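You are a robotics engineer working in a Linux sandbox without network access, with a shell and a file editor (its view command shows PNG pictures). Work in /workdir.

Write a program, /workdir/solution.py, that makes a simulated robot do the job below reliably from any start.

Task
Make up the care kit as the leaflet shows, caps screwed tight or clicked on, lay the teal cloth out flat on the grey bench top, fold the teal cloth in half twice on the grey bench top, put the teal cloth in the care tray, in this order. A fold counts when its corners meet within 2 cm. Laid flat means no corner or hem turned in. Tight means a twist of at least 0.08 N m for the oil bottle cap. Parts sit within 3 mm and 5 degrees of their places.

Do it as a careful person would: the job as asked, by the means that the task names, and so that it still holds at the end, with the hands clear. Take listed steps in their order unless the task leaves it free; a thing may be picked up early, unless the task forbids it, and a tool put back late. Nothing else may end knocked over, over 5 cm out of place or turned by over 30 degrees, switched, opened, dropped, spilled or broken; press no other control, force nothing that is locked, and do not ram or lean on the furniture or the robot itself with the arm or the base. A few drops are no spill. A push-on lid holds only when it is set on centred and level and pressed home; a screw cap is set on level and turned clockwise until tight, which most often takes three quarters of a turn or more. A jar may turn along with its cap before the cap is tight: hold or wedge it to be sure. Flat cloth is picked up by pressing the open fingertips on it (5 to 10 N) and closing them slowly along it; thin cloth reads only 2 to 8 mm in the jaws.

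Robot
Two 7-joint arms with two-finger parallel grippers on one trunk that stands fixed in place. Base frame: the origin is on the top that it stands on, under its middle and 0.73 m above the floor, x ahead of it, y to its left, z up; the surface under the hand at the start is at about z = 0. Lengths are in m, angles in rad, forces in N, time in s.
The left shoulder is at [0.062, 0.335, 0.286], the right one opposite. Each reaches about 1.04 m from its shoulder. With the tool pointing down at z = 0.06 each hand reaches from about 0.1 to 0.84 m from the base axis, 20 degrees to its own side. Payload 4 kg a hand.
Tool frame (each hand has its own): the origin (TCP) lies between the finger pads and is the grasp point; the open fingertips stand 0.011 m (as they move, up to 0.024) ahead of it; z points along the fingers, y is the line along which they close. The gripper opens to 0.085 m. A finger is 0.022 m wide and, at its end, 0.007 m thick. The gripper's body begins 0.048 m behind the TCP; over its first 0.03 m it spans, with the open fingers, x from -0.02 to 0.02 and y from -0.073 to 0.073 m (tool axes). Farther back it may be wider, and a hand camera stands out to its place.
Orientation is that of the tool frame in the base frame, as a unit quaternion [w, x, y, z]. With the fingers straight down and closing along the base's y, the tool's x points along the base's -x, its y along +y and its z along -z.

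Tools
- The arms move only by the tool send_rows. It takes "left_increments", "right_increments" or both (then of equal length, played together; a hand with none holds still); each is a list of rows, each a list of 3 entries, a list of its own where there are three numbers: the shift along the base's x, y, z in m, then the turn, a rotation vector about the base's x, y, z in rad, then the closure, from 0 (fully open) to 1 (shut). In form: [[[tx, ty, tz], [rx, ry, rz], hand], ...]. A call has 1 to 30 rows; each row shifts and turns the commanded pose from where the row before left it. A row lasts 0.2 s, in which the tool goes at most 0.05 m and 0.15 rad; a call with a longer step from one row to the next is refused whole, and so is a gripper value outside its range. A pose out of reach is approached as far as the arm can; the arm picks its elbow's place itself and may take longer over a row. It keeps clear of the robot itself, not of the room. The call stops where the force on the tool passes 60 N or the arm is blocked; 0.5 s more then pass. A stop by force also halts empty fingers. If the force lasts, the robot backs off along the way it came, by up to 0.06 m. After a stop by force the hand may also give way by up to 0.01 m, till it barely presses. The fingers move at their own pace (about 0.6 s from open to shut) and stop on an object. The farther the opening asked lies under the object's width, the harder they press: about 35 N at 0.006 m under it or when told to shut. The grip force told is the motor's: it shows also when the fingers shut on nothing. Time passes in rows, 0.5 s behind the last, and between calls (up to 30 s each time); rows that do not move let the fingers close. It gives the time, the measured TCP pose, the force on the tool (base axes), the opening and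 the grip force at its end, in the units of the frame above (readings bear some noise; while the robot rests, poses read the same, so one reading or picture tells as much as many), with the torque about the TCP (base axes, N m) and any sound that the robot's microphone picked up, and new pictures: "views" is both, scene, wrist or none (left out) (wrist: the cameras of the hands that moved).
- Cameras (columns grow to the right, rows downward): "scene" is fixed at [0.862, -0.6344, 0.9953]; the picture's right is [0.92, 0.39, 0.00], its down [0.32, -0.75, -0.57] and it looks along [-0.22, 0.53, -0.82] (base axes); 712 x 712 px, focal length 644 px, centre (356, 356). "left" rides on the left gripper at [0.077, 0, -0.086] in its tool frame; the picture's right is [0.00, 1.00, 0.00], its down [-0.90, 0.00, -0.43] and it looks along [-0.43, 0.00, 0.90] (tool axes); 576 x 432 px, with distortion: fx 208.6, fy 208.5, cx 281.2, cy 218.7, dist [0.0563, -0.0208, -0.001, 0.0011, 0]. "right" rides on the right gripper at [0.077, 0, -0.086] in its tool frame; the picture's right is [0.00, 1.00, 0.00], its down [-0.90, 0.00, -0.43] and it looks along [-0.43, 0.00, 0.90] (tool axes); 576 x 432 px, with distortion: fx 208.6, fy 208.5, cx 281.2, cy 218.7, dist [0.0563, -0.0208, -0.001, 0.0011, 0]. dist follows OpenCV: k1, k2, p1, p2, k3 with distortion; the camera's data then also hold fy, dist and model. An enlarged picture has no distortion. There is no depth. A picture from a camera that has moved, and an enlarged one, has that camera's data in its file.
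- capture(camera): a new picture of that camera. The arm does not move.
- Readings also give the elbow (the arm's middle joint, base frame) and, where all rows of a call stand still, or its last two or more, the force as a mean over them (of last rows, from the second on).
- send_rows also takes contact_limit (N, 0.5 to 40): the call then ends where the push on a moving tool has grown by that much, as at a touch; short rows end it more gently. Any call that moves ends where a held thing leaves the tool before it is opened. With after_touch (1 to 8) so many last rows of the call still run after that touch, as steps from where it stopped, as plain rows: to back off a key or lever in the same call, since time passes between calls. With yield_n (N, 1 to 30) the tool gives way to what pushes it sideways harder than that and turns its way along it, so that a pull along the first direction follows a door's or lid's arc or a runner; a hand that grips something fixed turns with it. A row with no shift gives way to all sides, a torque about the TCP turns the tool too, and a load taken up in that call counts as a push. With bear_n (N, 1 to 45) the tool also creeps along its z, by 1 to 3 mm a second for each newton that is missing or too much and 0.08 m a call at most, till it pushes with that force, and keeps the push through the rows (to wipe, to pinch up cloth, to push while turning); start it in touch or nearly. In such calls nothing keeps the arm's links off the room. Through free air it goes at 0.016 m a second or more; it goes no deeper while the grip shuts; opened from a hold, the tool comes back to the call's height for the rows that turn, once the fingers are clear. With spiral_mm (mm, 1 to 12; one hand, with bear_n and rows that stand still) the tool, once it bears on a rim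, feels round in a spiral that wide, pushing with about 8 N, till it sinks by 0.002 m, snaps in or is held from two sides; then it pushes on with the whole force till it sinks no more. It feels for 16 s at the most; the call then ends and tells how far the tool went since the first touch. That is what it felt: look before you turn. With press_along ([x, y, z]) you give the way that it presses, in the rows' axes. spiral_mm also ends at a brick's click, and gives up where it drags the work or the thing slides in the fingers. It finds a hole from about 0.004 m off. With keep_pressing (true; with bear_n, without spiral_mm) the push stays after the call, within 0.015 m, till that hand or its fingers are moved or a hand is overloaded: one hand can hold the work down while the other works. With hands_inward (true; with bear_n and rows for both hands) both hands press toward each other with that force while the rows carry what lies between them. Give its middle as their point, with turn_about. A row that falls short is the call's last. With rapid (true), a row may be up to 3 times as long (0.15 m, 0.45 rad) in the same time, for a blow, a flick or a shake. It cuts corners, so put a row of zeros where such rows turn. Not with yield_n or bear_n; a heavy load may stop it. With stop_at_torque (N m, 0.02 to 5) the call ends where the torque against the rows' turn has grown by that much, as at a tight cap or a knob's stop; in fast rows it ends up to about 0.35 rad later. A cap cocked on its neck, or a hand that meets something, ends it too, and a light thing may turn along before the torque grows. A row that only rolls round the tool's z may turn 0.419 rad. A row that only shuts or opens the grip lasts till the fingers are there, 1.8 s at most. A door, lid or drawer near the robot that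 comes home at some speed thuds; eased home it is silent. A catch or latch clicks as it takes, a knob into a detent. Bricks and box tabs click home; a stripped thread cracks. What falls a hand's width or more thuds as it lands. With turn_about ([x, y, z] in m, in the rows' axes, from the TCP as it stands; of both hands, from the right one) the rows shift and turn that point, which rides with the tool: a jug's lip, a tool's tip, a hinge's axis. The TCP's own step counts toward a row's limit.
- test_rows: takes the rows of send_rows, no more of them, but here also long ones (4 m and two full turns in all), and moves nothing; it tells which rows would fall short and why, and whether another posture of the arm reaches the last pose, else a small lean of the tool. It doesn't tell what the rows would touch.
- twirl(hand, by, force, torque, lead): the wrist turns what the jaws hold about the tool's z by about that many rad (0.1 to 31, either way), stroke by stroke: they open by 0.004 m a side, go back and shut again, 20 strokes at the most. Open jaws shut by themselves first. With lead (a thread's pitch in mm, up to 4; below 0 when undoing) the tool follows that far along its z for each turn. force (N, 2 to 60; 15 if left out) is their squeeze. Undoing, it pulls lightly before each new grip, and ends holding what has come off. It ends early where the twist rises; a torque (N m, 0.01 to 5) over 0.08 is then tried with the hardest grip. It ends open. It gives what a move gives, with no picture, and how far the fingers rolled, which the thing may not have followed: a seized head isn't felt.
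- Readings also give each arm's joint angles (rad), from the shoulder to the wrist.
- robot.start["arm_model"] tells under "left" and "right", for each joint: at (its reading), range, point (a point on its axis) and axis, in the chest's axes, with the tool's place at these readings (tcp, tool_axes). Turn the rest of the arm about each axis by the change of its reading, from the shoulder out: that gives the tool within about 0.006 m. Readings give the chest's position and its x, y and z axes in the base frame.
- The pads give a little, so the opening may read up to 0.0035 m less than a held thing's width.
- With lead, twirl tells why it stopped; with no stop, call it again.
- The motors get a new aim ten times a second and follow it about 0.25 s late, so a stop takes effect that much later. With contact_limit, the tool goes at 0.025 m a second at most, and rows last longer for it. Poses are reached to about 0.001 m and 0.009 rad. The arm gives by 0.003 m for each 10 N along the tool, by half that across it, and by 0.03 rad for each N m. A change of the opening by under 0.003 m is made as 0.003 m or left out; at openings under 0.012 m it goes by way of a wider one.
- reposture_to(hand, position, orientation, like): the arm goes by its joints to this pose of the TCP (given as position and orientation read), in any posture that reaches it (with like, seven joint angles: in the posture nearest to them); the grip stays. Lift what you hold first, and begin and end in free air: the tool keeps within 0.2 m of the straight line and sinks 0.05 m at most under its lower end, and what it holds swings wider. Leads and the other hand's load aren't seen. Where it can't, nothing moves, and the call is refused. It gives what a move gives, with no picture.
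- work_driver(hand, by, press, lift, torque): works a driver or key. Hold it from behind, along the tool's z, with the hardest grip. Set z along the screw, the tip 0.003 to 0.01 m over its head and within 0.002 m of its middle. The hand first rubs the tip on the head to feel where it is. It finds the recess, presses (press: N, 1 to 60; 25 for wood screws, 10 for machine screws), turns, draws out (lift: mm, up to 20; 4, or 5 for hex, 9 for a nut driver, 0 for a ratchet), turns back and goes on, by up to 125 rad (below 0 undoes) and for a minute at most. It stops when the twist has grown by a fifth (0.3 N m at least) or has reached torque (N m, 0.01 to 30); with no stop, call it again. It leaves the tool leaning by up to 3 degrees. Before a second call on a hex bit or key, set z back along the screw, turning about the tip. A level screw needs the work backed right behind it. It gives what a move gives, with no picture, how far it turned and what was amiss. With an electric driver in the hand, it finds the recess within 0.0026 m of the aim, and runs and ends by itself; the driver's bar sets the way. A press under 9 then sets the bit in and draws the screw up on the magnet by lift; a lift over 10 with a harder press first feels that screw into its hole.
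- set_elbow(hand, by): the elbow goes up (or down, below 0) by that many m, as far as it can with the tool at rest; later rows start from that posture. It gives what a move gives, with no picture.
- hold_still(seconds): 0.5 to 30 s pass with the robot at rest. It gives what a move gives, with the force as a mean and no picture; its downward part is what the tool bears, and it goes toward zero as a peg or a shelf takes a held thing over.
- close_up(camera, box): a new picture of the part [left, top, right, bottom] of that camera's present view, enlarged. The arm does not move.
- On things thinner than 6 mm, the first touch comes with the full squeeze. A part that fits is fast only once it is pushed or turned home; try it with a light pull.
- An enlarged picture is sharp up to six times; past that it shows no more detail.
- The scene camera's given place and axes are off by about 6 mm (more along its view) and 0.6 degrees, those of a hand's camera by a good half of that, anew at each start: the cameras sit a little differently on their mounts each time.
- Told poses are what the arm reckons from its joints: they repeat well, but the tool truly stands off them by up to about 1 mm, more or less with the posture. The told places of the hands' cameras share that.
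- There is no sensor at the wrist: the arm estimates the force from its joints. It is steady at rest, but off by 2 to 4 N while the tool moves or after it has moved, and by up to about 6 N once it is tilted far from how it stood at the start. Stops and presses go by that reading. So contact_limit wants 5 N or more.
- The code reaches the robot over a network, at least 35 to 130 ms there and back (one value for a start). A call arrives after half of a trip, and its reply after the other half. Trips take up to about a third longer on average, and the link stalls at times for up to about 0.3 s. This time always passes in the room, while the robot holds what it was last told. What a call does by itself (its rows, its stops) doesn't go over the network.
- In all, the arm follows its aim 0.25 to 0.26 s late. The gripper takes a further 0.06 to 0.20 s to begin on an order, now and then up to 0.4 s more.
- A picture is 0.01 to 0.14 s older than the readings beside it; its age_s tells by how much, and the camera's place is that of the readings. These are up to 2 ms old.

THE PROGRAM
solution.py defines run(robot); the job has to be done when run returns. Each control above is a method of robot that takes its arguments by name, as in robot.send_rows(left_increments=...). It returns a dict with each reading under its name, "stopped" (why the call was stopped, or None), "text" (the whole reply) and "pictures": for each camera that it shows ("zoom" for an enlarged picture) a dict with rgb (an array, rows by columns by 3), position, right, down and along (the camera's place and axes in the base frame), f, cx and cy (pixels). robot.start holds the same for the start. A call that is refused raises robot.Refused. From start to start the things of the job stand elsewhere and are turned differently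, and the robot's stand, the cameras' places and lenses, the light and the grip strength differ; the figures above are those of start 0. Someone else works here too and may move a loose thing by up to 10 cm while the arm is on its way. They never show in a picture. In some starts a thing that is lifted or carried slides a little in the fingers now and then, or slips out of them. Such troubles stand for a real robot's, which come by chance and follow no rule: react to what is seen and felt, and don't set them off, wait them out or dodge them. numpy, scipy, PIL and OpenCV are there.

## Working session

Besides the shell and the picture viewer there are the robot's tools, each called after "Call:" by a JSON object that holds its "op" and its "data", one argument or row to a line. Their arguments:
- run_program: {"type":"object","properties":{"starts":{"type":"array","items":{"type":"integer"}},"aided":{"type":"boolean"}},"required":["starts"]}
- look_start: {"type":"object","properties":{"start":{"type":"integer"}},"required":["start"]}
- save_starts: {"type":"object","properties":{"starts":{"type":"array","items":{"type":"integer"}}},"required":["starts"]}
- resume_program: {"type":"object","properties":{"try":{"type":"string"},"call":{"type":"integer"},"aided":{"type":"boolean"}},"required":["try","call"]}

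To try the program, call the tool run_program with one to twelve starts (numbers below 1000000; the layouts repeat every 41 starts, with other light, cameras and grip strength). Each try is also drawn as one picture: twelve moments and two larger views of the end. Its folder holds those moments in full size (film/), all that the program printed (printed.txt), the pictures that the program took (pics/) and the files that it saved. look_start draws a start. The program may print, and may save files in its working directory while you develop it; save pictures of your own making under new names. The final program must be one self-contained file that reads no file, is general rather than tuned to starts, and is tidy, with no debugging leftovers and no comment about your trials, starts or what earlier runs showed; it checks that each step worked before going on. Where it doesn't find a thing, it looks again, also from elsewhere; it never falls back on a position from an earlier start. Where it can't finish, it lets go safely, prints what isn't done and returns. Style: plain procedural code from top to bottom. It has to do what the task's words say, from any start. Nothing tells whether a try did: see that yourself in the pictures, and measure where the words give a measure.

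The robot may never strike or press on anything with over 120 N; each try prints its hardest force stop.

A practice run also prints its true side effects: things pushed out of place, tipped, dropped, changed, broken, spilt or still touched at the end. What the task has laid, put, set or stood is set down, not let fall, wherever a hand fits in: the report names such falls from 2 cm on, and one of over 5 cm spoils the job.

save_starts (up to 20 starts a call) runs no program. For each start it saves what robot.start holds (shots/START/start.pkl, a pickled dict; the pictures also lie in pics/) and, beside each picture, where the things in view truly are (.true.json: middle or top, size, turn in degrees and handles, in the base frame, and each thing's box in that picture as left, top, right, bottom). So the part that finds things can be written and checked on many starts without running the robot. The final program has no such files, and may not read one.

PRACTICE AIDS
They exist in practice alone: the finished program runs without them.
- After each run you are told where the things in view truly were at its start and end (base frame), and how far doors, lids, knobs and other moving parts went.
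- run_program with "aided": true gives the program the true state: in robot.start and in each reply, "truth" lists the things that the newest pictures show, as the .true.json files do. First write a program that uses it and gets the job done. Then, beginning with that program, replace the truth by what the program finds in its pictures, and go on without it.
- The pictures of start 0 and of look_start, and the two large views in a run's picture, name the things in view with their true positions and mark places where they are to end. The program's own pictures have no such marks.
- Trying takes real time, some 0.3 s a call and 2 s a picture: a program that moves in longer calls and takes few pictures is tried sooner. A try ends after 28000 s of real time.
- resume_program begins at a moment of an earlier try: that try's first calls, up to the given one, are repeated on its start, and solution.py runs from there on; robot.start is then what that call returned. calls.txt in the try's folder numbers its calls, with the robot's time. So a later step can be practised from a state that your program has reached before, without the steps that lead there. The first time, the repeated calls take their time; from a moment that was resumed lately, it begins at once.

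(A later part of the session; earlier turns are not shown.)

```bash
cd /workdir; for s in 148 151 165 166 167 168 169 170 171 172 174 175; do echo "== $s"; grep -E "^(TODO|DROPPED|PLAN|DRAW|GRIP|FAILED|WALL|ALLHOME|NOTFOUND|found wood|found soap|found .*cap|PRESS)" runs/041_start$s/log.txt | grep -v "found oil\|found lid\|found tin" | cut -c1-150 | grep -v "^found" | head -40; done
```

```text
== 148
TODO (soap bottle soap bottle cap) 65.4375
PLAN soap bottle 0.0599 0.0 0.0559 False [0.0, -0.0, -1.0] -213.2886
GRIP soap bottle 0.0351 [-1.8, -0.5, 0.3]
TODO (soap bottle cap) 135.289
PLAN soap bottle cap 0.2953 0.0 0.0459 False [0.0106, 0.0257, -0.9996] -22.4461
GRIP soap bottle cap 0.0261 [-0.4, -0.9, 1.5]
DROPPED soap bottle cap [0.5936, 0.339, 0.0058]
TODO (soap bottle cap) 198.3099
PLAN soap bottle cap 5.9959 36.0 0.0459 False [-0.0005, -0.8046, -0.5938] 89.9664
GRIP soap bottle cap 0.0261 [-1.3, -0.9, 0.7]
TODO () 266.5187
ALLHOME
== 151
TODO (soap bottle soap bottle cap) 77.3533
PLAN soap bottle 0.4266 0.0 0.0559 False [0.0001, -0.0, -1.0] -208.4189
GRIP soap bottle 0.0359 [1.6, -0.7, -1.1]
TODO (soap bottle cap) 167.1276
PLAN soap bottle cap 0.2429 0.0 0.0459 False [-0.0, 0.0, -1.0] 87.4479
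GRIP soap bottle cap 0.0256 [0.9, 0.6, 0.6]
DROPPED soap bottle cap [0.5902, 0.3162, 0.006]
TODO (soap bottle cap) 238.2035
PLAN soap bottle cap 0.7181 0.0 0.0459 False [0.0, -0.0, -1.0] -266.4299
GRIP soap bottle cap 0.0256 [0.0, 0.0, -1.2]
DROPPED soap bottle cap [0.5902, 0.3162, 0.006]
TODO (soap bottle cap) 303.629
PLAN soap bottle cap 15.7744 132.0 0.0349 True [-0.0764, 0.7233, -0.6863] -83.6279
GRIP soap bottle cap 0.0252 [1.0, 0.0, -1.1]
TODO (soap bottle cap) 386.7632
PLAN soap bottle cap 7.3523 48.0 0.0459 True [0.1532, -0.6465, -0.7474] -256.6652
TODO (soap bottle cap) 438.9505
PLAN soap bottle cap 8.162 48.0 0.0459 True [0.1478, -0.6483, -0.7469] -257.1567
TODO (soap bottle cap) 491.6788
PLAN soap bottle cap 21.561 90.0 0.0459 True [-0.0005, 0.0022, -1.0] -76.7828
GRIP soap bottle cap 0.026 [-0.9, -0.1, -0.1]
TODO (soap bottle cap) 557.0194
PLAN soap bottle cap 20.7784 90.0 0.0459 True [-0.0015, 0.0061, -1.0] -256.4095
GRIP soap bottle cap 0.0256 [0.4, 1.0, -1.2]
TODO (soap bottle cap) 614.3927
PLAN soap bottle cap 21.0364 90.0 0.0459 True [-0.0012, 0.0049, -1.0] -76.6423
GRIP soap bottle cap 0.0256 [0.0, -0.9, -0.3]
TODO (soap bottle cap) 688.1685
PLAN soap bottle cap 21.3775 90.0 0.0459 True [-0.0014, 0.0065, -1.0] -257.3896
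GRIP soap bottle cap 0.0256 [-0.8, -0.4, -0.6]
TODO (soap bottle cap) 757.5885
PLAN soap bottle cap 21.314 90.0 0.0459 True [-0.0037, 0.0152, -0.9999] -76.2614
GRIP soap bottle cap 0.0256 [-0.5, 0.7, -0.8]
TODO (soap bottle cap) 825.0746
PLAN soap bottle cap 20.9891 90.0 0.0459 True [-0.0007, 0.0029, -1.0] -256.8297
GRIP soap bottle cap 0.0256 [-0.1, 0.8, -0.3]
TODO (soap bottle cap) 882.086
PLAN soap bottle cap 21.5726 90.0 0.0459 True [-0.001, 0.0044, -1.0] -76.9659
GRIP soap bottle cap 0.0256 [0.8, 0.0, -0.6]
TODO (soap bottle cap) 932.7428
== 165
TODO (soap bottle soap bottle cap) 66.1391
PLAN soap bottle 0.2026 0.0 0.0559 False [-0.0, 0.0, -1.0] 85.2908
GRIP soap bottle 0.0357 [0.8, 2.2, -0.7]
TODO (soap bottle cap) 148.2745
PLAN soap bottle cap 0.3488 0.0 0.0459 False [0.0, -0.0, -1.0] -180.1915
GRIP soap bottle cap 0.0255 [-1.7, 0.7, -2.0]
DROPPED soap bottle cap [0.5126, 0.2615, 0.0054]
TODO (soap bottle cap) 211.474
PLAN soap bottle cap 1.1349 12.0 0.0459 False [-0.0626, 0.1168, -0.9912] -263.6142
GRIP soap bottle cap 0.0259 [-0.6, 1.5, -1.8]
DROPPED soap bottle cap [0.5127, 0.2618, 0.0054]
TODO (soap bottle cap) 274.7451
PLAN soap bottle cap 1.1316 12.0 0.0459 False [-0.01, 0.1231, -0.9923] 83.7569
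GRIP soap bottle cap 0.0255 [-0.6, 1.5, -2.0]
DROPPED soap bottle cap [0.5128, 0.2617, 0.0054]
TODO (soap bottle cap) 333.763
PLAN soap bottle cap 0.8061 0.0 0.0459 False [-0.0, -0.0, -1.0] -211.8451
GRIP soap bottle cap 0.0252 [0.2, 1.9, -1.1]
TODO () 406.4202
ALLHOME
== 166
TODO (soap bottle soap bottle cap) 61.2094
PLAN soap bottle 0.1032 0.0 0.0559 False [-0.0001, 0.0001, -1.0] -173.5504
GRIP soap bottle 0.0355 [-0.9, -2.3, 1.2]
TODO (soap bottle cap) 143.2237
PLAN soap bottle cap 0.3162 0.0 0.0459 False [-0.0, 0.0, -1.0] -59.9285
GRIP soap bottle cap 0.0256 [-1.6, -2.0, 0.7]
DROPPED soap bottle cap [0.5725, 0.3088, 0.0068]
TODO (soap bottle cap) 203.6459
PLAN soap bottle cap 15.4948 132.0 0.0349 True [0.136, -0.7537, -0.6429] -261.42
GRIP soap bottle cap 0.0256 [-2.0, -0.9, 0.2]
TODO (soap bottle cap) 266.23
PLAN soap bottle cap 6.6889 48.0 0.0459 True [0.0221, -0.6657, -0.7459] -268.101
GRIP soap bottle cap 0.0259 [0.7, -1.3, -0.5]
TODO (soap bottle cap) 332.0807
PLAN soap bottle cap 0.8014 0.0 0.0459 False [0.0, -0.0, -1.0] -69.14
GRIP soap bottle cap 0.0259 [-1.9, -1.5, 1.7]
TODO () 402.2058
ALLHOME
== 167
TODO (soap bottle soap bottle cap) 61.9121
PLAN soap bottle 0.0626 0.0 0.0559 False [0.0, -0.0001, -1.0] -212.2468
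GRIP soap bottle 0.0353 [1.3, -0.6, 0.5]
TODO (soap bottle cap) 124.2473
PLAN soap bottle cap 0.313 0.0 0.0459 False [0.0, 0.0, -1.0] -70.053
GRIP soap bottle cap 0.0256 [1.5, 0.0, 0.5]
DROPPED soap bottle cap [0.6007, 0.3073, 0.0067]
TODO (soap bottle cap) 187.6157
PLAN soap bottle cap 0.7276 0.0 0.0459 False [0.0, -0.0, -1.0] -266.3118
GRIP soap bottle cap 0.0256 [0.7, -1.7, -0.4]
DROPPED soap bottle cap [0.601, 0.3073, 0.0065]
TODO (soap bottle cap) 260.7991
PLAN soap bottle cap 0.7294 0.0 0.0459 False [0.0, -0.0, -1.0] 84.2357
GRIP soap bottle cap 0.026 [0.9, 0.8, -1.5]
DROPPED soap bottle cap [0.6007, 0.3073, 0.0066]
TODO (soap bottle cap) 329.3916
PLAN soap bottle cap 15.5167 132.0 0.0349 True [0.0263, -0.7865, -0.6171] -268.0871
GRIP soap bottle cap 0.026 [2.9, 1.2, 2.8]
TODO (soap bottle cap) 399.7142
PLAN soap bottle cap 5.937 48.0 0.0459 True [0.0877, -0.6359, -0.7668] -82.1518
GRIP soap bottle cap 0.026 [2.7, 1.8, 1.4]
TODO (soap bottle cap) 457.2966
PLAN soap bottle cap 0.723 0.0 0.0459 False [0.0, -0.0, -1.0] 86.9933
GRIP soap bottle cap 0.026 [2.2, -1.0, -1.4]
TODO () 539.0108
ALLHOME
== 168
TODO (soap bottle soap bottle cap) 79.5984
PLAN soap bottle 0.1133 0.0 0.0559 False [-0.0001, 0.0001, -1.0] 2.4946
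GRIP soap bottle 0.0353 [-0.7, 0.4, 0.2]
TODO (soap bottle cap) 152.9711
PLAN soap bottle cap 0.2678 0.0 0.0459 False [0.0, 0.0, -1.0] 84.3669
GRIP soap bottle cap 0.0252 [0.1, -0.3, -0.1]
DROPPED soap bottle cap [0.586, 0.2831, 0.0056]
TODO (soap bottle cap) 229.7144
PLAN soap bottle cap 1.0542 0.0 0.0459 False [0.0949, -0.0424, -0.9946] -204.0649
GRIP soap bottle cap 0.0252 [0.1, 0.0, 0.3]
DROPPED soap bottle cap [0.5861, 0.2832, 0.0057]
TODO (soap bottle cap) 297.4323
PLAN soap bottle cap 5.9945 36.0 0.0459 False [-0.0305, -0.8094, -0.5864] 87.844
GRIP soap bottle cap 0.0256 [0.9, -1.1, -1.7]
TODO () 396.7681
ALLHOME
== 169
TODO (soap bottle soap bottle cap) 70.1498
PLAN soap bottle 0.0514 0.0 0.0559 False [0.0, 0.0, -1.0] 87.1247
GRIP soap bottle 0.0356 [0.9, 0.8, 1.8]
TODO (soap bottle cap) 149.0136
PLAN soap bottle cap 0.2591 0.0 0.0459 False [0.0, 0.0, -1.0] 89.1749
GRIP soap bottle cap 0.0256 [1.0, 0.8, 0.8]
DROPPED soap bottle cap [0.5732, 0.2586, 0.0058]
TODO (soap bottle cap) 219.5205
PLAN soap bottle cap 0.7269 0.0 0.0459 False [0.0, -0.0, -1.0] -262.8225
GRIP soap bottle cap 0.0259 [0.6, 0.1, 1.1]
DROPPED soap bottle cap [0.5733, 0.2586, 0.0059]
TODO (soap bottle cap) 282.0952
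PLAN soap bottle cap 7.192 48.0 0.0349 True [0.1725, 0.6281, -0.7587] 74.644
GRIP soap bottle cap 0.0256 [0.7, 0.6, 0.3]
TODO (soap bottle cap) 331.0981
PLAN soap bottle cap 0.7909 0.0 0.0459 False [0.0, -0.0, -1.0] -60.229
GRIP soap bottle cap 0.0256 [-0.2, 0.0, 0.1]
TODO () 404.7224
ALLHOME
== 170
TODO (soap bottle soap bottle cap) 68.8283
PLAN soap bottle 0.1763 0.0 0.0559 False [-0.0, -0.0, -1.0] -218.9232
GRIP soap bottle 0.0356 [-0.9, 0.6, 0.8]
TODO (soap bottle cap) 148.589
PLAN soap bottle cap 0.2494 0.0 0.0459 False [-0.0, -0.0, -1.0] 87.2524
GRIP soap bottle cap 0.026 [0.7, -0.3, -0.9]
DROPPED soap bottle cap [0.6042, 0.2593, 0.0062]
TODO (soap bottle cap) 213.9955
PLAN soap bottle cap 19.815 180.0 0.0459 True [0.0036, -0.0014, -1.0] 83.55
GRIP soap bottle cap 0.026 [-0.2, -0.4, 0.4]
TODO (soap bottle cap) 272.3611
PLAN soap bottle cap 16.1608 132.0 0.0349 True [0.134, -0.7471, -0.651] -81.8235
GRIP soap bottle cap 0.0256 [0.1, 1.0, 1.3]
TODO (soap bottle cap) 348.2886
PLAN soap bottle cap 6.4884 36.0 0.0459 False [0.0858, -0.8011, -0.5924] -263.8846
GRIP soap bottle cap 0.026 [0.4, 1.2, 0.5]
TODO () 419.8977
ALLHOME
== 171
TODO (soap bottle soap bottle cap) 78.1758
PLAN soap bottle 0.0084 0.0 0.0559 False [-0.0, -0.0, -1.0] -5.9271
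GRIP soap bottle 0.0355 [0.5, -0.4, 0.6]
TODO (soap bottle cap) 148.6569
PLAN soap bottle cap 0.2579 0.0 0.0459 False [-0.0, 0.0, -1.0] 85.6901
GRIP soap bottle cap 0.0259 [0.0, 0.7, 0.7]
DROPPED soap bottle cap [0.5622, 0.2905, 0.0055]
TODO (soap bottle cap) 214.3724
PLAN soap bottle cap 15.5948 132.0 0.0349 True [-0.2002, -0.7036, -0.6818] 73.192
GRIP soap bottle cap 0.0259 [-1.1, -1.2, 1.2]
TODO (soap bottle cap) 289.082
PLAN soap bottle cap 6.3065 48.0 0.0459 True [-0.1758, -0.6337, -0.7534] -105.5087
GRIP soap bottle cap 0.0259 [-0.2, -0.5, 0.5]
TODO (soap bottle soap bottle cap) 397.2594
PLAN soap bottle 0.0653 0.0 0.0559 False [-0.0273, 0.0071, -0.9996] -269.5856
GRIP soap bottle 0.0359 [0.8, 0.2, 1.5]
FAILED the tray was not found
== 172
TODO (soap bottle soap bottle cap) 79.9267
PLAN soap bottle 7.6668 48.0 0.0449 False [-0.1798, 0.6724, -0.718] -91.0724
GRIP soap bottle 0.036 [1.5, -3.3, 0.9]
TODO (soap bottle cap) 160.1144
PLAN soap bottle cap 0.3904 0.0 0.0459 False [0.0, 0.0, -1.0] -99.862
GRIP soap bottle cap 0.0259 [-1.4, -0.3, 0.5]
DROPPED soap bottle cap [0.5585, 0.1852, 0.0063]
TODO (soap bottle cap) 226.312
PLAN soap bottle cap 16.0905 132.0 0.0349 True [0.0226, 0.6831, -0.73] 89.5042
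TODO (soap bottle cap) 284.1449
PLAN soap bottle cap 15.2452 132.0 0.0349 True [-0.0248, 0.6572, -0.7533] -85.7236
GRIP soap bottle cap 0.0256 [0.4, -1.8, 2.2]
TODO (soap bottle cap) 356.2883
PLAN soap bottle cap 5.9917 48.0 0.0459 True [0.0065, 0.6514, -0.7587] 89.4256
TODO (soap bottle cap) 391.7617
PLAN soap bottle cap 6.2116 48.0 0.0459 True [0.0052, 0.6517, -0.7584] 89.5388
TODO (soap bottle cap) 445.8912
PLAN soap bottle cap 5.6218 48.0 0.0459 True [0.0019, 0.6477, -0.7619] 89.8294
TODO (soap bottle cap) 502.4801
PLAN soap bottle cap 5.7541 48.0 0.0459 True [0.0033, 0.6469, -0.7626] 89.712
TODO (soap bottle cap) 558.3476
PLAN soap bottle cap 5.8959 48.0 0.0459 True [0.0031, 0.6514, -0.7587] 89.7295
TODO (soap bottle cap) 621.3708
PLAN soap bottle cap 5.7372 48.0 0.0459 True [0.0054, 0.6464, -0.763] 89.5176
TODO (soap bottle cap) 694.6929
PLAN soap bottle cap 5.888 48.0 0.0459 True [0.003, 0.6512, -0.7589] 89.7362
TODO (soap bottle cap) 761.7452
PLAN soap bottle cap 6.2036 48.0 0.0459 True [0.0048, 0.654, -0.7565] 89.5757
TODO (soap bottle cap) 827.6645
PLAN soap bottle cap 5.6993 48.0 0.0459 True [0.0011, 0.6449, -0.7642] 89.9036
TODO (soap bottle cap) 890.4407
PLAN soap bottle cap 6.2562 48.0 0.0459 True [0.0068, 0.6542, -0.7563] 89.4067
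TODO (soap bottle cap) 942.974
PLAN soap bottle cap 6.1758 48.0 0.0459 True [0.0043, 0.6506, -0.7594] 89.6197
TODO (soap bottle cap) 998.5487
PLAN soap bottle cap 6.542 48.0 0.0459 True [0.0035, 0.6547, -0.7558] 89.6921
TODO (soap bottle cap) 1058.202
PLAN soap bottle cap 5.4095 48.0 0.0459 True [0.0056, 0.6476, -0.762] 89.5082
WALL
== 174
TODO (soap bottle soap bottle cap) 70.638
PLAN soap bottle 0.0358 0.0 0.0559 False [-0.0001, -0.0, -1.0] -263.1896
GRIP soap bottle 0.0356 [-2.2, 1.5, 2.4]
TODO (soap bottle cap) 139.0955
PLAN soap bottle cap 0.3679 0.0 0.0459 False [-0.0, 0.0, -1.0] -64.5167
GRIP soap bottle cap 0.026 [0.0, -0.1, 2.2]
DROPPED soap bottle cap [0.5746, 0.2694, 0.006]
TODO (soap bottle cap) 209.1604
PLAN soap bottle cap 15.5836 132.0 0.0349 True [-0.1628, -0.7192, -0.6754] 75.4773
GRIP soap bottle cap 0.0255 [0.3, 1.0, -1.7]
TODO (soap bottle cap) 284.5662
PLAN soap bottle cap 6.4196 48.0 0.0459 True [-0.1407, -0.6567, -0.741] -102.0897
GRIP soap bottle cap 0.0255 [-0.4, 0.2, -0.1]
TODO (soap bottle cap) 348.0648
PLAN soap bottle cap 0.7386 0.0 0.0459 False [0.0, -0.0, -1.0] 86.1747
GRIP soap bottle cap 0.0255 [-2.0, 0.9, 2.8]
TODO (soap bottle cap) 432.6059
PLAN soap bottle cap 0.8303 0.0 0.0459 False [0.0, -0.0, -1.0] -44.9617
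GRIP soap bottle cap 0.0255 [-1.3, 0.3, 2.8]
TODO () 511.1399
ALLHOME
== 175
TODO (soap bottle soap bottle cap) 78.5485
PLAN soap bottle 0.276 0.0 0.0559 False [0.0001, -0.0001, -1.0] -187.6367
GRIP soap bottle 0.0356 [0.5, -0.7, 1.1]
TODO (soap bottle cap) 164.8806
PLAN soap bottle cap 0.2314 0.0 0.0459 False [-0.0, -0.0, -1.0] 89.5122
GRIP soap bottle cap 0.0256 [0.5, -1.3, 0.6]
DROPPED soap bottle cap [0.5607, 0.3022, 0.0065]
TODO (soap bottle cap) 231.9425
PLAN soap bottle cap 0.7191 0.0 0.0459 False [0.0, -0.0, -1.0] -267.0593
GRIP soap bottle cap 0.026 [-0.1, 0.0, 0.1]
DROPPED soap bottle cap [0.5606, 0.302, 0.0063]
TODO (soap bottle cap) 293.8049
PLAN soap bottle cap 15.1331 132.0 0.0349 True [0.2401, -0.6975, -0.6752] -250.754
GRIP soap bottle cap 0.0256 [2.1, -2.0, -1.7]
TODO (soap bottle cap) 359.6397
PLAN soap bottle cap 7.1272 48.0 0.0459 True [0.1456, -0.6503, -0.7456] -257.3763
GRIP soap bottle cap 0.0256 [1.0, -2.0, -1.4]
TODO (soap bottle cap) 426.9146
PLAN soap bottle cap 0.8044 0.0 0.0459 False [0.0, -0.0, -1.0] -45.6239
GRIP soap bottle cap 0.0256 [-0.8, -0.2, 0.7]
TODO () 505.8696
ALLHOME
```

```bash
cd /workdir && awk '/^TODO/{n++} n==5' runs/041_start172/log.txt | cut -c1-260 | head -30; echo; awk '/^TODO/{n++} n==5||n==6' runs/041_start151/log.txt | cut -c1-260 | head -50
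```

```text
TODO (soap bottle cap) 356.2883
PLAN soap bottle cap 5.9917 48.0 0.0459 True [0.0065, 0.6514, -0.7587] 89.4256
WAY [[0.53, 0.337, 0.314], [0.5595, 0.118, 0.0925], [0.5595, 0.118, 0.0925], [0.5595, 0.118, 0.0925]]
  mv t=188.0 w=364 (l 17 [0.5592, 0.1174, 0.0917] e [-0.3, -0.6, -0.8] gap 0.0461 0.1 F [-0.1, -2.9, -0.1] q7 0.906 el 0.473 )
  snap 38 left
FOLLOW soap bottle cap 0.7261 [-0.2585, 0.0723, 0.3572] [0.0067, 0.0002, 0.0098]
  mv t=189.1 w=366 (l 2 [0.5597, 0.1473, 0.058] e [0.1, -0.1, -0.7] gap 0.0461 0.0 F [0.5, -2.3, 1.4] q7 0.901 el 0.468 )
  snap 39 left
FOLLOW soap bottle cap -0.0021 [-0.0177, 0.0035, 0.0153] [-0.0001, -0.0, -0.0002]
  mv t=190.4 w=369 (l 2 [0.5592, 0.1146, 0.0954] e [-0.1, 0.0, -0.4] gap 0.0461 0.1 F [0.9, -1.0, 0.6] q7 0.915 el 0.473 )
  mv t=191.6 w=371 (l 3 [0.5589, 0.1144, 0.2204] e [-0.3, -0.2, 0.4] gap 0.0461 0.0 F [1.0, -2.8, 0.6] q7 1.023 el 0.524 )
  mv t=193.6 w=373 (l 6 [0.53, 0.337, 0.3143] e [0.0, 0.0, 0.3] gap 0.0848 0.1 F [-0.3, -1.1, 0.6] q7 1.693 el 0.674 )
  snap 40 left
  mv t=196.5 w=378 (l 11 [0.5435, 0.4201, 0.3134] e [0.5, 0.1, -0.6] gap 0.0848 0.1 F [-0.5, -2.7, -1.3] q7 0.431 el 0.656 )
  snap 41 left
  mv t=199.3 w=384 (l 11 [0.5301, 0.4921, 0.3137] e [0.1, -0.9, -0.3] gap 0.0848 0.0 F [-0.2, -1.1, 0.2] q7 -0.824 el 0.633 )
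  snap 42 left
  mv t=202.2 w=389 (l 11 [0.5264, 0.4192, 0.314] e [-0.6, -0.8, -0.0] gap 0.0848 0.0 F [-0.5, 0.4, 0.3] q7 -2.323 el 0.597 )
  snap 43 left
TRAY [0.5379, 0.2191, 0.0002] 0.539 0.9256 None
MOUTH tin lid -0.5569
found tin lid 1.2798 [0.6359, 0.5713, 0.0132] tilt 15.0 yaw 0 err [-1.1, 0.3, 0.2] 15 -73.0
MOUTH oil bottle cap -0.6594
found oil bottle cap 1.2101 [0.4627, 0.5225, 0.0165] tilt 0.0 yaw 0 err [-1.3, 0.5, -0.5] 0 176.0
MOUTH soap bottle cap -0.4105
found soap bottle cap 1.1581 [0.5602, 0.1877, 0.02] tilt 88.7 yaw -0 err [-0.8, 0.7, 1.0] 90 180.0
found oil bottle 1.161 [0.475, 0.4643, 0.0608] tilt 0.0 yaw -90 err [-1.0, 0.3, -0.2] 0 90.0
found tin 1.48 [0.6801, 0.4544, 0.0283] tilt 0.0 yaw -66 err [-0.9, 0.4, 0.3] 0 -71.0
found soap bottle 1.1621 [0.4843, 0.3009, 0.0531] tilt 0.6 yaw 31 err [-0.7, 0.9, 1.1] 0 32.0
SURVEY t=391 ((soap bottle [1.2, 0.7, 0.6]))

TODO (soap bottle cap) 386.7632
PLAN soap bottle cap 7.3523 48.0 0.0459 True [0.1532, -0.6465, -0.7474] -256.6652
WAY [[0.527, 0.42, 0.314], [0.5738, 0.3856, 0.1396], [0.5738, 0.3856, 0.1396], [0.5738, 0.3856, 0.1396]]
  mv t=208.7 w=402 (l 45 [0.5738, 0.3857, 0.139] e [-0.0, 0.1, -0.6] gap 0.046 0.1 F [0.5, -0.1, -1.8] q7 0.298 el 0.611 )
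  mv t=212.2 w=408 (l 45 [0.5735, 0.3853, 0.0917] e [-0.3, -0.3, 0.1] gap 0.046 0.0 F [0.7, -1.0, -0.6] q7 2.044 el 0.535 )
  snap 38 left
FOLLOW soap bottle cap 1.257 [0.0464, 0.0475, -0.1515] [0.0083, 0.0026, -0.1045]
  mv t=214.0 w=412 (l 2 [0.5828, 0.3509, 0.0742] e [1.9, -5.6, 16.4] gap 0.046 0.0 F [-5.5, -9.7, 29.8] q7 1.991 el 0.544 OFF)
  mv t=215.2 w=415 (l 2 [0.5744, 0.3806, 0.1142] e [-0.5, 0.6, 0.1] gap 0.046 0.1 F [1.0, -0.1, -2.2] q7 2.03 el 0.551 )
  mv t=216.5 w=417 (l 3 [0.5741, 0.381, 0.22] e [-0.3, 0.4, 0.0] gap 0.046 0.0 F [0.6, -0.4, -1.8] q7 1.902 el 0.599 )
  mv t=219.0 w=421 (l 6 [0.5293, 0.3366, 0.3138] e [-0.7, -0.4, -0.2] gap 0.0848 0.1 F [1.2, 0.6, -1.5] q7 1.463 el 0.671 )
  snap 39 left
  mv t=222.6 w=427 (l 11 [0.5427, 0.4202, 0.3147] e [-0.3, 0.2, 0.7] gap 0.0848 0.0 F [0.1, -0.5, -3.2] q7 0.188 el 0.667 )
  snap 40 left
  mv t=225.5 w=432 (l 11 [0.5292, 0.4918, 0.3142] e [-0.8, -1.2, 0.2] gap 0.0848 0.0 F [0.7, -0.5, -1.2] q7 -1.108 el 0.663 )
  snap 41 left
  mv t=228.4 w=437 (l 11 [0.5267, 0.4194, 0.3141] e [-0.3, -0.6, 0.1] gap 0.0848 0.2 F [0.4, 1.2, -1.2] q7 -2.71 el 0.664 )
  snap 42 left
TRAY [0.5502, 0.3175, 0.0] 1.5339 0.9879 None
MOUTH tin lid -0.566
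found tin lid 1.3185 [0.5809, 0.6681, 0.0067] tilt 0.0 yaw 57 err [-0.1, -0.9, -0.3] 0 -134.0
MOUTH oil bottle cap -0.422
found oil bottle cap 1.3356 [0.4313, 0.5688, 0.0151] tilt 33.0 yaw 61 err [-0.7, -0.2, 0.1] 34 -21.0
MOUTH soap bottle cap -0.1665
found soap bottle cap 1.2844 [0.5901, 0.3164, 0.0198] tilt 89.7 yaw -167 err [-0.9, -0.6, 0.8] 90 -167.0
found oil bottle 1.2938 [0.5481, 0.4779, 0.0606] tilt 0.0 yaw 1 err [-0.9, -0.1, -0.4] 0 -179.0
found tin 1.4905 [0.6301, 0.4978, 0.0281] tilt 0.0 yaw -132 err [-0.9, -0.2, 0.1] 0 -126.0
found soap bottle 1.1975 [0.4538, 0.3154, 0.0526] tilt 0.1 yaw 88 err [-1.2, -0.6, 0.6] 0 89.0
SURVEY t=438 ((soap bottle [1.0, 0.4, 0.1]))
TODO (soap bottle cap) 438.9505
PLAN soap bottle cap 8.162 48.0 0.0459 True [0.1478, -0.6483, -0.7469] -257.1567
WAY [[0.527, 0.42, 0.314], [0.5743, 0.3856, 0.1391], [0.5743, 0.3856, 0.1391], [0.5743, 0.3856, 0.1391]]
  mv t=237.4 w=451 (l 45 [0.5729, 0.3856, 0.1391] e [-1.4, 0.0, -0.0] gap 0.046 0.0 F [0.9, -0.5, -0.1] q7 0.077 el 0.602 )
  mv t=241.0 w=457 (l 45 [0.5735, 0.3848, 0.0916] e [-0.8, -0.8, 0.5] gap 0.046 0.0 F [0.6, -0.2, -1.7] q7 1.688 el 0.482 )
  snap 43 left
FOLLOW soap bottle cap 1.2713 [0.4134, 0.1535, -0.0731] [0.0515, 0.0116, 0.0177]
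  mv t=242.8 w=462 (l 2 [0.5823, 0.3513, 0.0737] e [0.9, -5.2, 16.2] gap 0.046 0.0 F [-4.6, -9.3, 27.6] q7 1.607 el 0.498 OFF)
  mv t=243.8 w=464 (l 2 [0.5737, 0.3797, 0.1141] e [-1.0, -0.7, 0.5] gap 0.046 0.0 F [0.9, -0.5, -1.0] q7 1.667 el 0.498 )
  mv t=245.1 w=466 (l 3 [0.5731, 0.3799, 0.2209] e [-0.6, 0.2, 0.9] gap 0.046 0.1 F [1.5, -0.5, -2.2] q7 1.592 el 0.552 )
  mv t=247.0 w=470 (l 6 [0.5295, 0.3372, 0.3152] e [-0.5, 0.2, 1.2] gap 0.0848 0.1 F [0.7, 0.8, -1.1] q7 1.281 el 0.656 )
  snap 44 left
  mv t=249.8 w=476 (l 11 [0.5422, 0.4197, 0.315] e [-0.8, -0.3, 1.0] gap 0.0848 0.1 F [0.4, -1.1, -0.8] q7 0.037 el 0.661 )
  snap 45 left
  mv t=252.7 w=483 (l 11 [0.529, 0.4922, 0.3147] e [-1.0, -0.8, 0.7] gap 0.0848 0.1 F [0.7, -1.5, -0.2] q7 -1.253 el 0.664 )
  snap 46 left
  mv t=255.6 w=488 (l 11 [0.5257, 0.4197, 0.3151] e [-1.3, -0.3, 1.1] gap 0.0848 0.0 F [1.7, 1.0, -1.3] q7 -2.868 el 0.672 )
  snap 47 left
TRAY [0.5502, 0.3175, -0.0001] 1.5338 0.9376 None
MOUTH tin lid -0.5452
found tin lid 1.3396 [0.5808, 0.6684, 0.0066] tilt 0.0 yaw 57 err [-0.2, -0.6, -0.4] 0 -134.0
```

```bash
cd /workdir && awk '/^TODO/{n++} n>=4' runs/041_start171/log.txt | cut -c1-300 | head -110
```

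```text
TODO (soap bottle cap) 289.082
PLAN soap bottle cap 6.3065 48.0 0.0459 True [-0.1758, -0.6337, -0.7534] -105.5087
WAY [[0.527, 0.42, 0.314], [0.5762, 0.3571, 0.0909], [0.5762, 0.3571, 0.0909], [0.5762, 0.3571, 0.0909]]
  mv t=164.8 w=300 (l 28 [0.576, 0.357, 0.0911] e [-0.2, -0.1, 0.2] gap 0.0462 0.0 F [0.1, -0.8, 1.5] q7 -0.401 el 0.459 )
  snap 32 left
FOLLOW soap bottle cap 1.4762 [-0.1026, 0.0143, 0.6017] [-0.0131, 0.0045, -0.0551]
  mv t=166.0 w=302 (l 2 [0.568, 0.3284, 0.0577] e [-0.2, -0.2, 0.1] gap 0.0462 0.1 F [0.5, -0.7, 1.2] q7 -0.365 el 0.451 )
  snap 33 left
FOLLOW soap bottle cap 1.2132 [-0.1381, 0.4609, 0.288] [-0.1054, 0.0301, -0.047]
  mv t=167.2 w=305 (l 2 [0.5617, 0.3087, 0.0341] e [-0.9, -0.7, -0.3] gap 0.0462 0.1 F [-0.9, -0.9, 0.4] q7 -0.335 el 0.44 )
  mv t=168.5 w=310 (l 1 [0.5626, 0.3088, 0.0341] e [-0.0, -0.6, -0.3] gap 0.0259 25.7 F [-0.2, -0.5, 0.5] q7 -0.337 el 0.44 )
GRIP soap bottle cap 0.0259 [-0.2, -0.5, 0.5]
WAY [[0.5626, 0.3094, 0.0464], [0.5587, 0.2769, 0.0695], [0.5587, 0.2769, 0.0695], [0.5587, 0.2769, 0.0695]]
  mv t=174.1 w=323 (l 20 [0.5604, 0.2731, 0.0751] e [1.7, -3.8, 5.6] gap 0.0259 25.6 F [1.3, -0.6, 1.1] q7 -1.183 el 0.324 ) hardest press of base, trunk or arm so far: 57 N
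  mv t=175.4 w=326 (l 1 [0.5619, 0.2686, 0.0693] e [1.5, -4.5, 39.2] gap 0.0259 25.4 F [1.7, -0.4, 1.1] q7 -1.19 el 0.327 OFF) hardest press of base, trunk or arm so far: 70 N stops so far: 1 stopped in row 1 (left hand): the arm was blocked (forearm on something outside); the commanded pose is now 
  mv t=176.5 w=328 (l 1 [0.5617, 0.2686, 0.0697] e [-0.2, 0.0, 0.4] gap 0.0359 0.0 F [1.9, -0.8, 0.7] q7 -1.196 el 0.326 ) hardest press of base, trunk or arm so far: 70 N stops so far: 1
  mv t=178.6 w=331 (l 3 [0.5454, 0.219, 0.1171] e [-1.3, 2.1, -4.8] gap 0.0359 0.2 F [1.6, 0.7, 1.7] q7 -1.255 el 0.349 ) hardest press of base, trunk or arm so far: 70 N stops so far: 1
  mv t=179.8 w=333 (l 3 [0.5456, 0.2194, 0.2206] e [0.2, 0.4, 0.6] gap 0.0359 0.0 F [0.9, -0.1, 0.8] q7 -1.19 el 0.411 ) hardest press of base, trunk or arm so far: 70 N stops so far: 1
  mv t=183.3 w=337 (l 14 [0.5269, 0.4209, 0.3142] e [-0.1, 0.9, 0.2] gap 0.0851 0.1 F [0.8, 0.3, -0.7] q7 -2.211 el 0.563 ) hardest press of base, trunk or arm so far: 70 N stops so far: 1
  snap 34 left
  mv t=186.3 w=342 (l 11 [0.5307, 0.4932, 0.3139] e [0.7, 0.2, -0.1] gap 0.0851 0.0 F [0.0, -0.1, 0.2] q7 -0.733 el 0.612 ) hardest press of base, trunk or arm so far: 70 N stops so far: 1
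  snap 35 left
  mv t=189.3 w=347 (l 11 [0.5437, 0.421, 0.3142] e [0.7, 1.0, 0.2] gap 0.0851 0.0 F [0.5, 0.2, 1.0] q7 0.51 el 0.648 ) hardest press of base, trunk or arm so far: 70 N stops so far: 1
  snap 36 left
  mv t=192.4 w=352 (l 11 [0.531, 0.3384, 0.3145] e [1.0, 1.4, 0.5] gap 0.0851 0.1 F [1.1, 1.7, -0.7] q7 1.77 el 0.671 ) hardest press of base, trunk or arm so far: 70 N stops so far: 1
  snap 37 left
TRAY [0.4875, 0.2549, -0.001] 3.1341 0.2234 None
  mv t=193.9 w=356 (l 2 [0.5307, 0.4191, 0.3139] e [0.7, 2.1, -0.1] gap 0.0851 0.1 F [0.2, 0.3, 0.1] q7 1.943 el 0.667 ) hardest press of base, trunk or arm so far: 70 N stops so far: 1
  snap 38 left
  mv t=196.9 w=362 (l 11 [0.5425, 0.5, 0.3137] e [-0.5, 0.0, -0.3] gap 0.0851 0.0 F [0.3, 0.7, 0.4] q7 0.677 el 0.634 ) hardest press of base, trunk or arm so far: 70 N stops so far: 1
  snap 39 left
  mv t=200.0 w=367 (l 11 [0.5295, 0.5718, 0.3144] e [-0.5, -1.2, 0.4] gap 0.0851 0.0 F [-0.2, -0.1, -0.7] q7 -0.614 el 0.594 ) hardest press of base, trunk or arm so far: 70 N stops so far: 1
  snap 40 left
  mv t=203.0 w=372 (l 11 [0.5265, 0.5001, 0.3135] e [-0.5, 0.1, -0.5] gap 0.0851 0.1 F [0.1, 0.4, 1.1] q7 -2.108 el 0.56 ) hardest press of base, trunk or arm so far: 70 N stops so far: 1
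  snap 41 left
TRAY [0.5153, 0.2914, 0.0] 1.5615 0.4973 None
  mv t=205.9 w=377 (l 5 [0.5261, 0.26, 0.314] e [-0.9, 0.0, -0.0] gap 0.0851 0.0 F [1.0, 1.0, -0.2] q7 -2.527 el 0.555 ) hardest press of base, trunk or arm so far: 70 N stops so far: 1
  snap 42 left
  mv t=209.7 w=383 (l 11 [0.5298, 0.3325, 0.3142] e [-0.2, -0.5, 0.2] gap 0.0851 0.2 F [-0.3, 0.3, -0.3] q7 -1.03 el 0.623 ) hardest press of base, trunk or arm so far: 70 N stops so far: 1
  snap 43 left
  mv t=212.8 w=388 (l 11 [0.5429, 0.26, 0.3134] e [-0.1, 0.0, -0.6] gap 0.0851 0.1 F [0.0, 0.8, -0.9] q7 0.197 el 0.647 ) hardest press of base, trunk or arm so far: 70 N stops so far: 1
  snap 44 left
  mv t=215.8 w=394 (l 11 [0.5295, 0.1767, 0.314] e [-0.5, -0.3, -0.0] gap 0.0851 0.1 F [-0.5, 0.2, 1.1] q7 1.438 el 0.66 ) hardest press of base, trunk or arm so far: 70 N stops so far: 1
  snap 45 left
TRAY [0.5104, 0.2908, -0.001] 1.563 0.539 None
MOUTH tin lid -0.0882
found tin lid 1.4809 [0.6262, 0.6144, 0.0057] tilt 0.0 yaw 0 err [2.2, -2.6, -1.3] 0 33.0
MOUTH oil bottle cap -0.2535
found oil bottle cap 1.14 [0.4773, 0.5366, 0.0154] tilt 0.0 yaw 0 err [1.3, -1.4, -1.6] 0 90.0
MOUTH soap bottle cap -1.1079
found soap bottle cap 1.2354 [0.5657, 0.2798, 0.0144] tilt 0.0 yaw 57 err [0.7, -2.2, -1.6] 0 -127.0
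found oil bottle 1.2255 [0.477, 0.4623, 0.0596] tilt 0.0 yaw 90 err [1.0, -1.7, -1.4] 0 90.0
found tin 1.0285 [0.6965, 0.4534, 0.0259] tilt 15.7 yaw -28 err [0.5, -3.6, -0.1] 14 -31.0
found soap bottle 0.9545 [0.425, 0.2872, 0.0518] tilt 1.6 yaw 29 err [-0.0, -1.8, -0.2] 0 88.0
SURVEY t=397 ((soap bottle [11.7, 0.6, 1.6]))
TODO (soap bottle soap bottle cap) 397.2594
PLAN soap bottle 0.0653 0.0 0.0559 False [-0.0273, 0.0071, -0.9996] -269.5856
WAY [[0.53, 0.177, 0.314], [0.4285, 0.2863, 0.1829], [0.4285, 0.2863, 0.1829], [0.4285, 0.2863, 0.1829]]
  mv t=223.3 w=407 (l 14 [0.4281, 0.2865, 0.1836] e [-0.4, 0.2, 0.7] gap 0.0562 0.0 F [1.6, 0.4, 0.5] q7 1.658 el 0.682 ) hardest press of base, trunk or arm so far: 70 N stops so far: 1
  snap 46 left
FOLLOW soap bottle 1.0151 [0.6104, 1.2251, -0.3565] [0.6522, -0.6721, -0.0226]
  mv t=224.5 w=411 (l 2 [0.4256, 0.2869, 0.1373] e [-0.8, 0.6, -0.3] gap 0.0562 0.1 F [0.2, -0.4, 0.2] q7 1.71 el 0.67 ) hardest press of base, trunk or arm so far: 70 N stops so far: 1
  snap 47 left
FOLLOW soap bottle 1.0162 [0.5198, 0.7302, -0.0266] [0.5001, -0.3445, -0.0141]
  mv t=226.2 w=414 (l 4 [0.4251, 0.2877, 0.0733] e [-0.4, 0.1, -0.5] gap 0.0562 0.3 F [0.4, 0.5, 1.0] q7 1.78 el 0.645 ) hardest press of base, trunk or arm so far: 70 N stops so far: 1
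  mv t=227.8 w=417 (l 1 [0.4251, 0.2876, 0.0737] e [-0.4, -0.0, -0.1] gap 0.0359 25.8 F [0.8, 0.2, 1.5] q7 1.782 el 0.645 ) hardest press of base, trunk or arm so far: 70 N stops so far: 1
GRIP soap bottle 0.0359 [0.8, 0.2, 1.5]
WAY [[0.4255, 0.2876, 0.1098], [0.4133, 0.2865, 0.1099], [0.4133, 0.2865, 0.1099], [0.4133, 0.2865, 0.1099]]
  mv t=231.8 w=423 (l 16 [0.413, 0.2868, 0.1097] e [-0.3, 0.3, -0.2] gap 0.0359 26.4 F [-0.1, 0.9, 0.2] q7 0.922 el 0.653 ) hardest press of base, trunk or arm so far: 70 N stops so far: 1
  snap 48 left
INHAND soap bottle 0.5583 [0.4388, -0.5404, 0.2035] 0.7229 [0.6167, -0.5075, 0.0993] [-0.2129, -1.6319, -0.0043] False
  snap 49 left
TRAY [0.5119, 0.2917, -0.0007] 1.5669 0.3402 None
  mv t=233.5 w=428 (l 3 [0.4121, 0.2872, 0.2196] e [-0.9, 0.4, -0.4] gap 0.0359 25.1 F [0.1, -0.1, -1.6] q7 0.693 el 0.688 ) hardest press of base, trunk or arm so far: 70 N stops so far: 1
  mv t=235.8 w=434 (l 8 [0.5294, 0.3379, 0.3137] e [-0.6, 0.9, -0.3] gap 0.0359 25.8 F [-0.4, 0.7, -0.9] q7 1.826 el 0.667 ) hardest press of base, trunk or arm so far: 70 N stops so far: 1
  snap 50 left
  mv t=238.8 w=443 (l 11 [0.5426, 0.4199, 0.3137] e [-0.4, -0.1, -0.3] gap 0.0359 25.5 F [0.5, 1.0, -2.1] q7 0.592 el 0.636 ) hardest press of base, trunk or arm so far: 70 N stops so far: 1
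  snap 51 left
  mv t=241.8 w=451 (l 11 [0.5297, 0.4927, 0.3135] e [-0.3, -0.3, -0.5] gap 0.0359 25.5 F [-0.5, 0.0, -1.4] q7 -0.649 el 0.592 ) hardest press of base, trunk or arm so far: 70 N stops so far: 1
  snap 52 left
  mv t=244.8 w=458 (l 11 [0.5259, 0.42, 0.3139] e [-1.1, 0.0, -0.1] gap 0.0359 26.2 F [0.2, 3.0, -2.1] q7 -2.217 el 0.563 ) hardest press of base, trunk or arm so far: 70 N stops so far: 1
  snap 53 left
TRAY [0.4882, 0.2548, 0.0006] 3.1351 0.2072 None
  mv t=246.8 w=463 (l 4 [0.5263, 0.2593, 0.3141] e [-0.7, -0.7, 0.1] gap 0.0359 25.6 F [0.0, 2.0, -1.0] q7 -2.55 el 0.562 ) hardest press of base, trunk or arm so far: 70 N stops so far: 1
  snap 54 left
  mv t=249.8 w=471 (l 11 [0.5294, 0.333, 0.3141] e [-0.6, 0.0, 0.1] gap 0.0359 25.3 F [1.0, 0.7, 0.1] q7 -1.052 el 0.628 ) hardest press of base, trunk or arm so far: 70 N stops so far: 1
  snap 55 left
  mv t=252.8 w=478 (l 11 [0.5428, 0.2604, 0.3137] e [-0.2, 0.4, -0.3] gap 0.0359 26.0 F [0.1, 0.2, -1.2] q7 0.182 el 0.649 ) hardest press of base, trunk or arm so far: 70 N stops so far: 1
  snap 56 left
  mv t=255.8 w=486 (l 11 [0.53, 0.1779, 0.3138] e [0.0, 0.9, -0.2] gap 0.0359 25.6 F [1.0, 1.4, -0.7] q7 1.435 el 0.66 ) hardest press of base, trunk or arm so far: 70 N stops so far: 1
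  snap 57 left
TRAY [0.5065, 0.291, -0.0009] 1.5629 0.3776 None
  mv t=258.0 w=492 (l 5 [0.5291, 0.4178, 0.3143] e [-0.9, 0.8, 0.3] gap 0.0359 25.6 F [1.6, 1.2, -0.4] q7 1.948 el 0.667 ) hardest press of base, trunk or arm so far: 70 N stops so far: 1
  snap 58 left
  mv t=261.1 w=499 (l 11 [0.5427, 0.5003, 0.3139] e [-0.3, 0.3, -0.1] gap 0.0359 25.6 F [1.0, 0.5, -0.5] q7 0.693 el 0.631 ) hardest press of base, trunk or arm so far: 70 N stops so far: 1
  snap 59 left
  mv t=264.1 w=506 (l 11 [0.5302, 0.5729, 0.3137] e [0.2, -0.1, -0.3] gap 0.0359 25.5 F [-0.2, -0.5, 0.0] q7 -0.599 el 0.59 ) hardest press of base, trunk or arm so far: 70 N stops so far: 1
  snap 60 left
  mv t=267.1 w=514 (l 11 [0.5256, 0.5, 0.3137] e [-1.4, 0.0, -0.3] gap 0.0359 25.6 F [0.6, 1.1, -0.7] q7 -2.108 el 0.562 ) hardest press of base, trunk or arm so far: 70 N stops so far: 1
  snap 61 left
TRAY [0.5055, 0.2912, -0.0007] 1.5623 0.3921 None
FAILED the tray was not found
  snap 62 scene
FINISH 267.1 518.4993
END {name:care tray centre:(0.522 0.293 0.015) size:(0.198 0.27 0.03) yaw:90.0 tilt:0 foot_top_z:(0.0 0.03)}
END {name:beeswax tin centre:(0.696 0.457 0.026) size:(0.054 0.054 0.04) yaw:-31.0 tilt:14 foot_top_z:(-0.003 0.054)}
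END {name:wood soap bottle centre:(0.525 0.5 0.292) size:(0.036 0.036 0.092) yaw:-3.0 tilt:2 foot_top_z:(0.245 0.339)}
END {name:worktop oil bottle centre:(0.476 0.464 0.061) size:(0.042 0.042 0.105) yaw:90.0 tilt:0 foot_top_z:(0.008 0.113)}
END {name:oil bottle cap centre:(0.476 0.538 0.017) size:(0.029 0.029 0.017) yaw:90.0 tilt:0 foot_top_z:(0.008 0.025)}
END {name:soap bottle cap centre:(0.565 0.282 0.016) size:(0.026 0.026 0.019) yaw:-127.0 tilt:0 foot_top_z:(0.006 0.025)}
```

```bash
cd /workdir && cat any.py | head -20; python3 any.py 041 480 172:38,39 171:34,35,36,37 151:38,43
```

```text
import sys,pickle,numpy as np,cv2
from PIL import Image
exec(open('/workdir/solution.py').read())
size=int(sys.argv[2]); ims=[]
for a in sys.argv[3:]:
    s,ids=a.split(':')
    for k in ids.split(','):
        d='/workdir/runs/%s_start%s'%(sys.argv[1],s)
        v=pickle.load(open(d+'/v%03d.pkl'%int(k),'rb')); im=np.array(Image.open(d+'/v%03d.png'%int(k)).convert('RGB'))
        im=np.clip(im*(120/max(np.median(im),1)),0,255).astype(np.uint8)
        t=v['truth'].get('teal cloth')
        if t:
            for i,u in enumerate(project(v,np.array(t['own_corners']))): cv2.circle(im,(int(u[0]),int(u[1])),4,(255,0,0),-1)
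        f=size/max(im.shape[:2]); im=cv2.resize(im,None,fx=f,fy=f,interpolation=cv2.INTER_AREA)
        c=np.zeros((size*3//4,size,3),np.uint8); h=min(c.shape[0],im.shape[0]); o=(im.shape[0]-h)//2; c[:h,:im.shape[1]]=im[o:o+h]; cv2.putText(c,s+':'+k,(3,16),0,0.55,(255,255,0),2); ims.append(c)
n=max(1,1600//size)
while len(ims)%n and len(ims)>n: ims.append(np.zeros_like(ims[0]))
Image.fromarray(np.vstack([np.hstack(ims[i:i+n]) for i in range(0,len(ims),n)])).save('/workdir/tmp/m.png')
```

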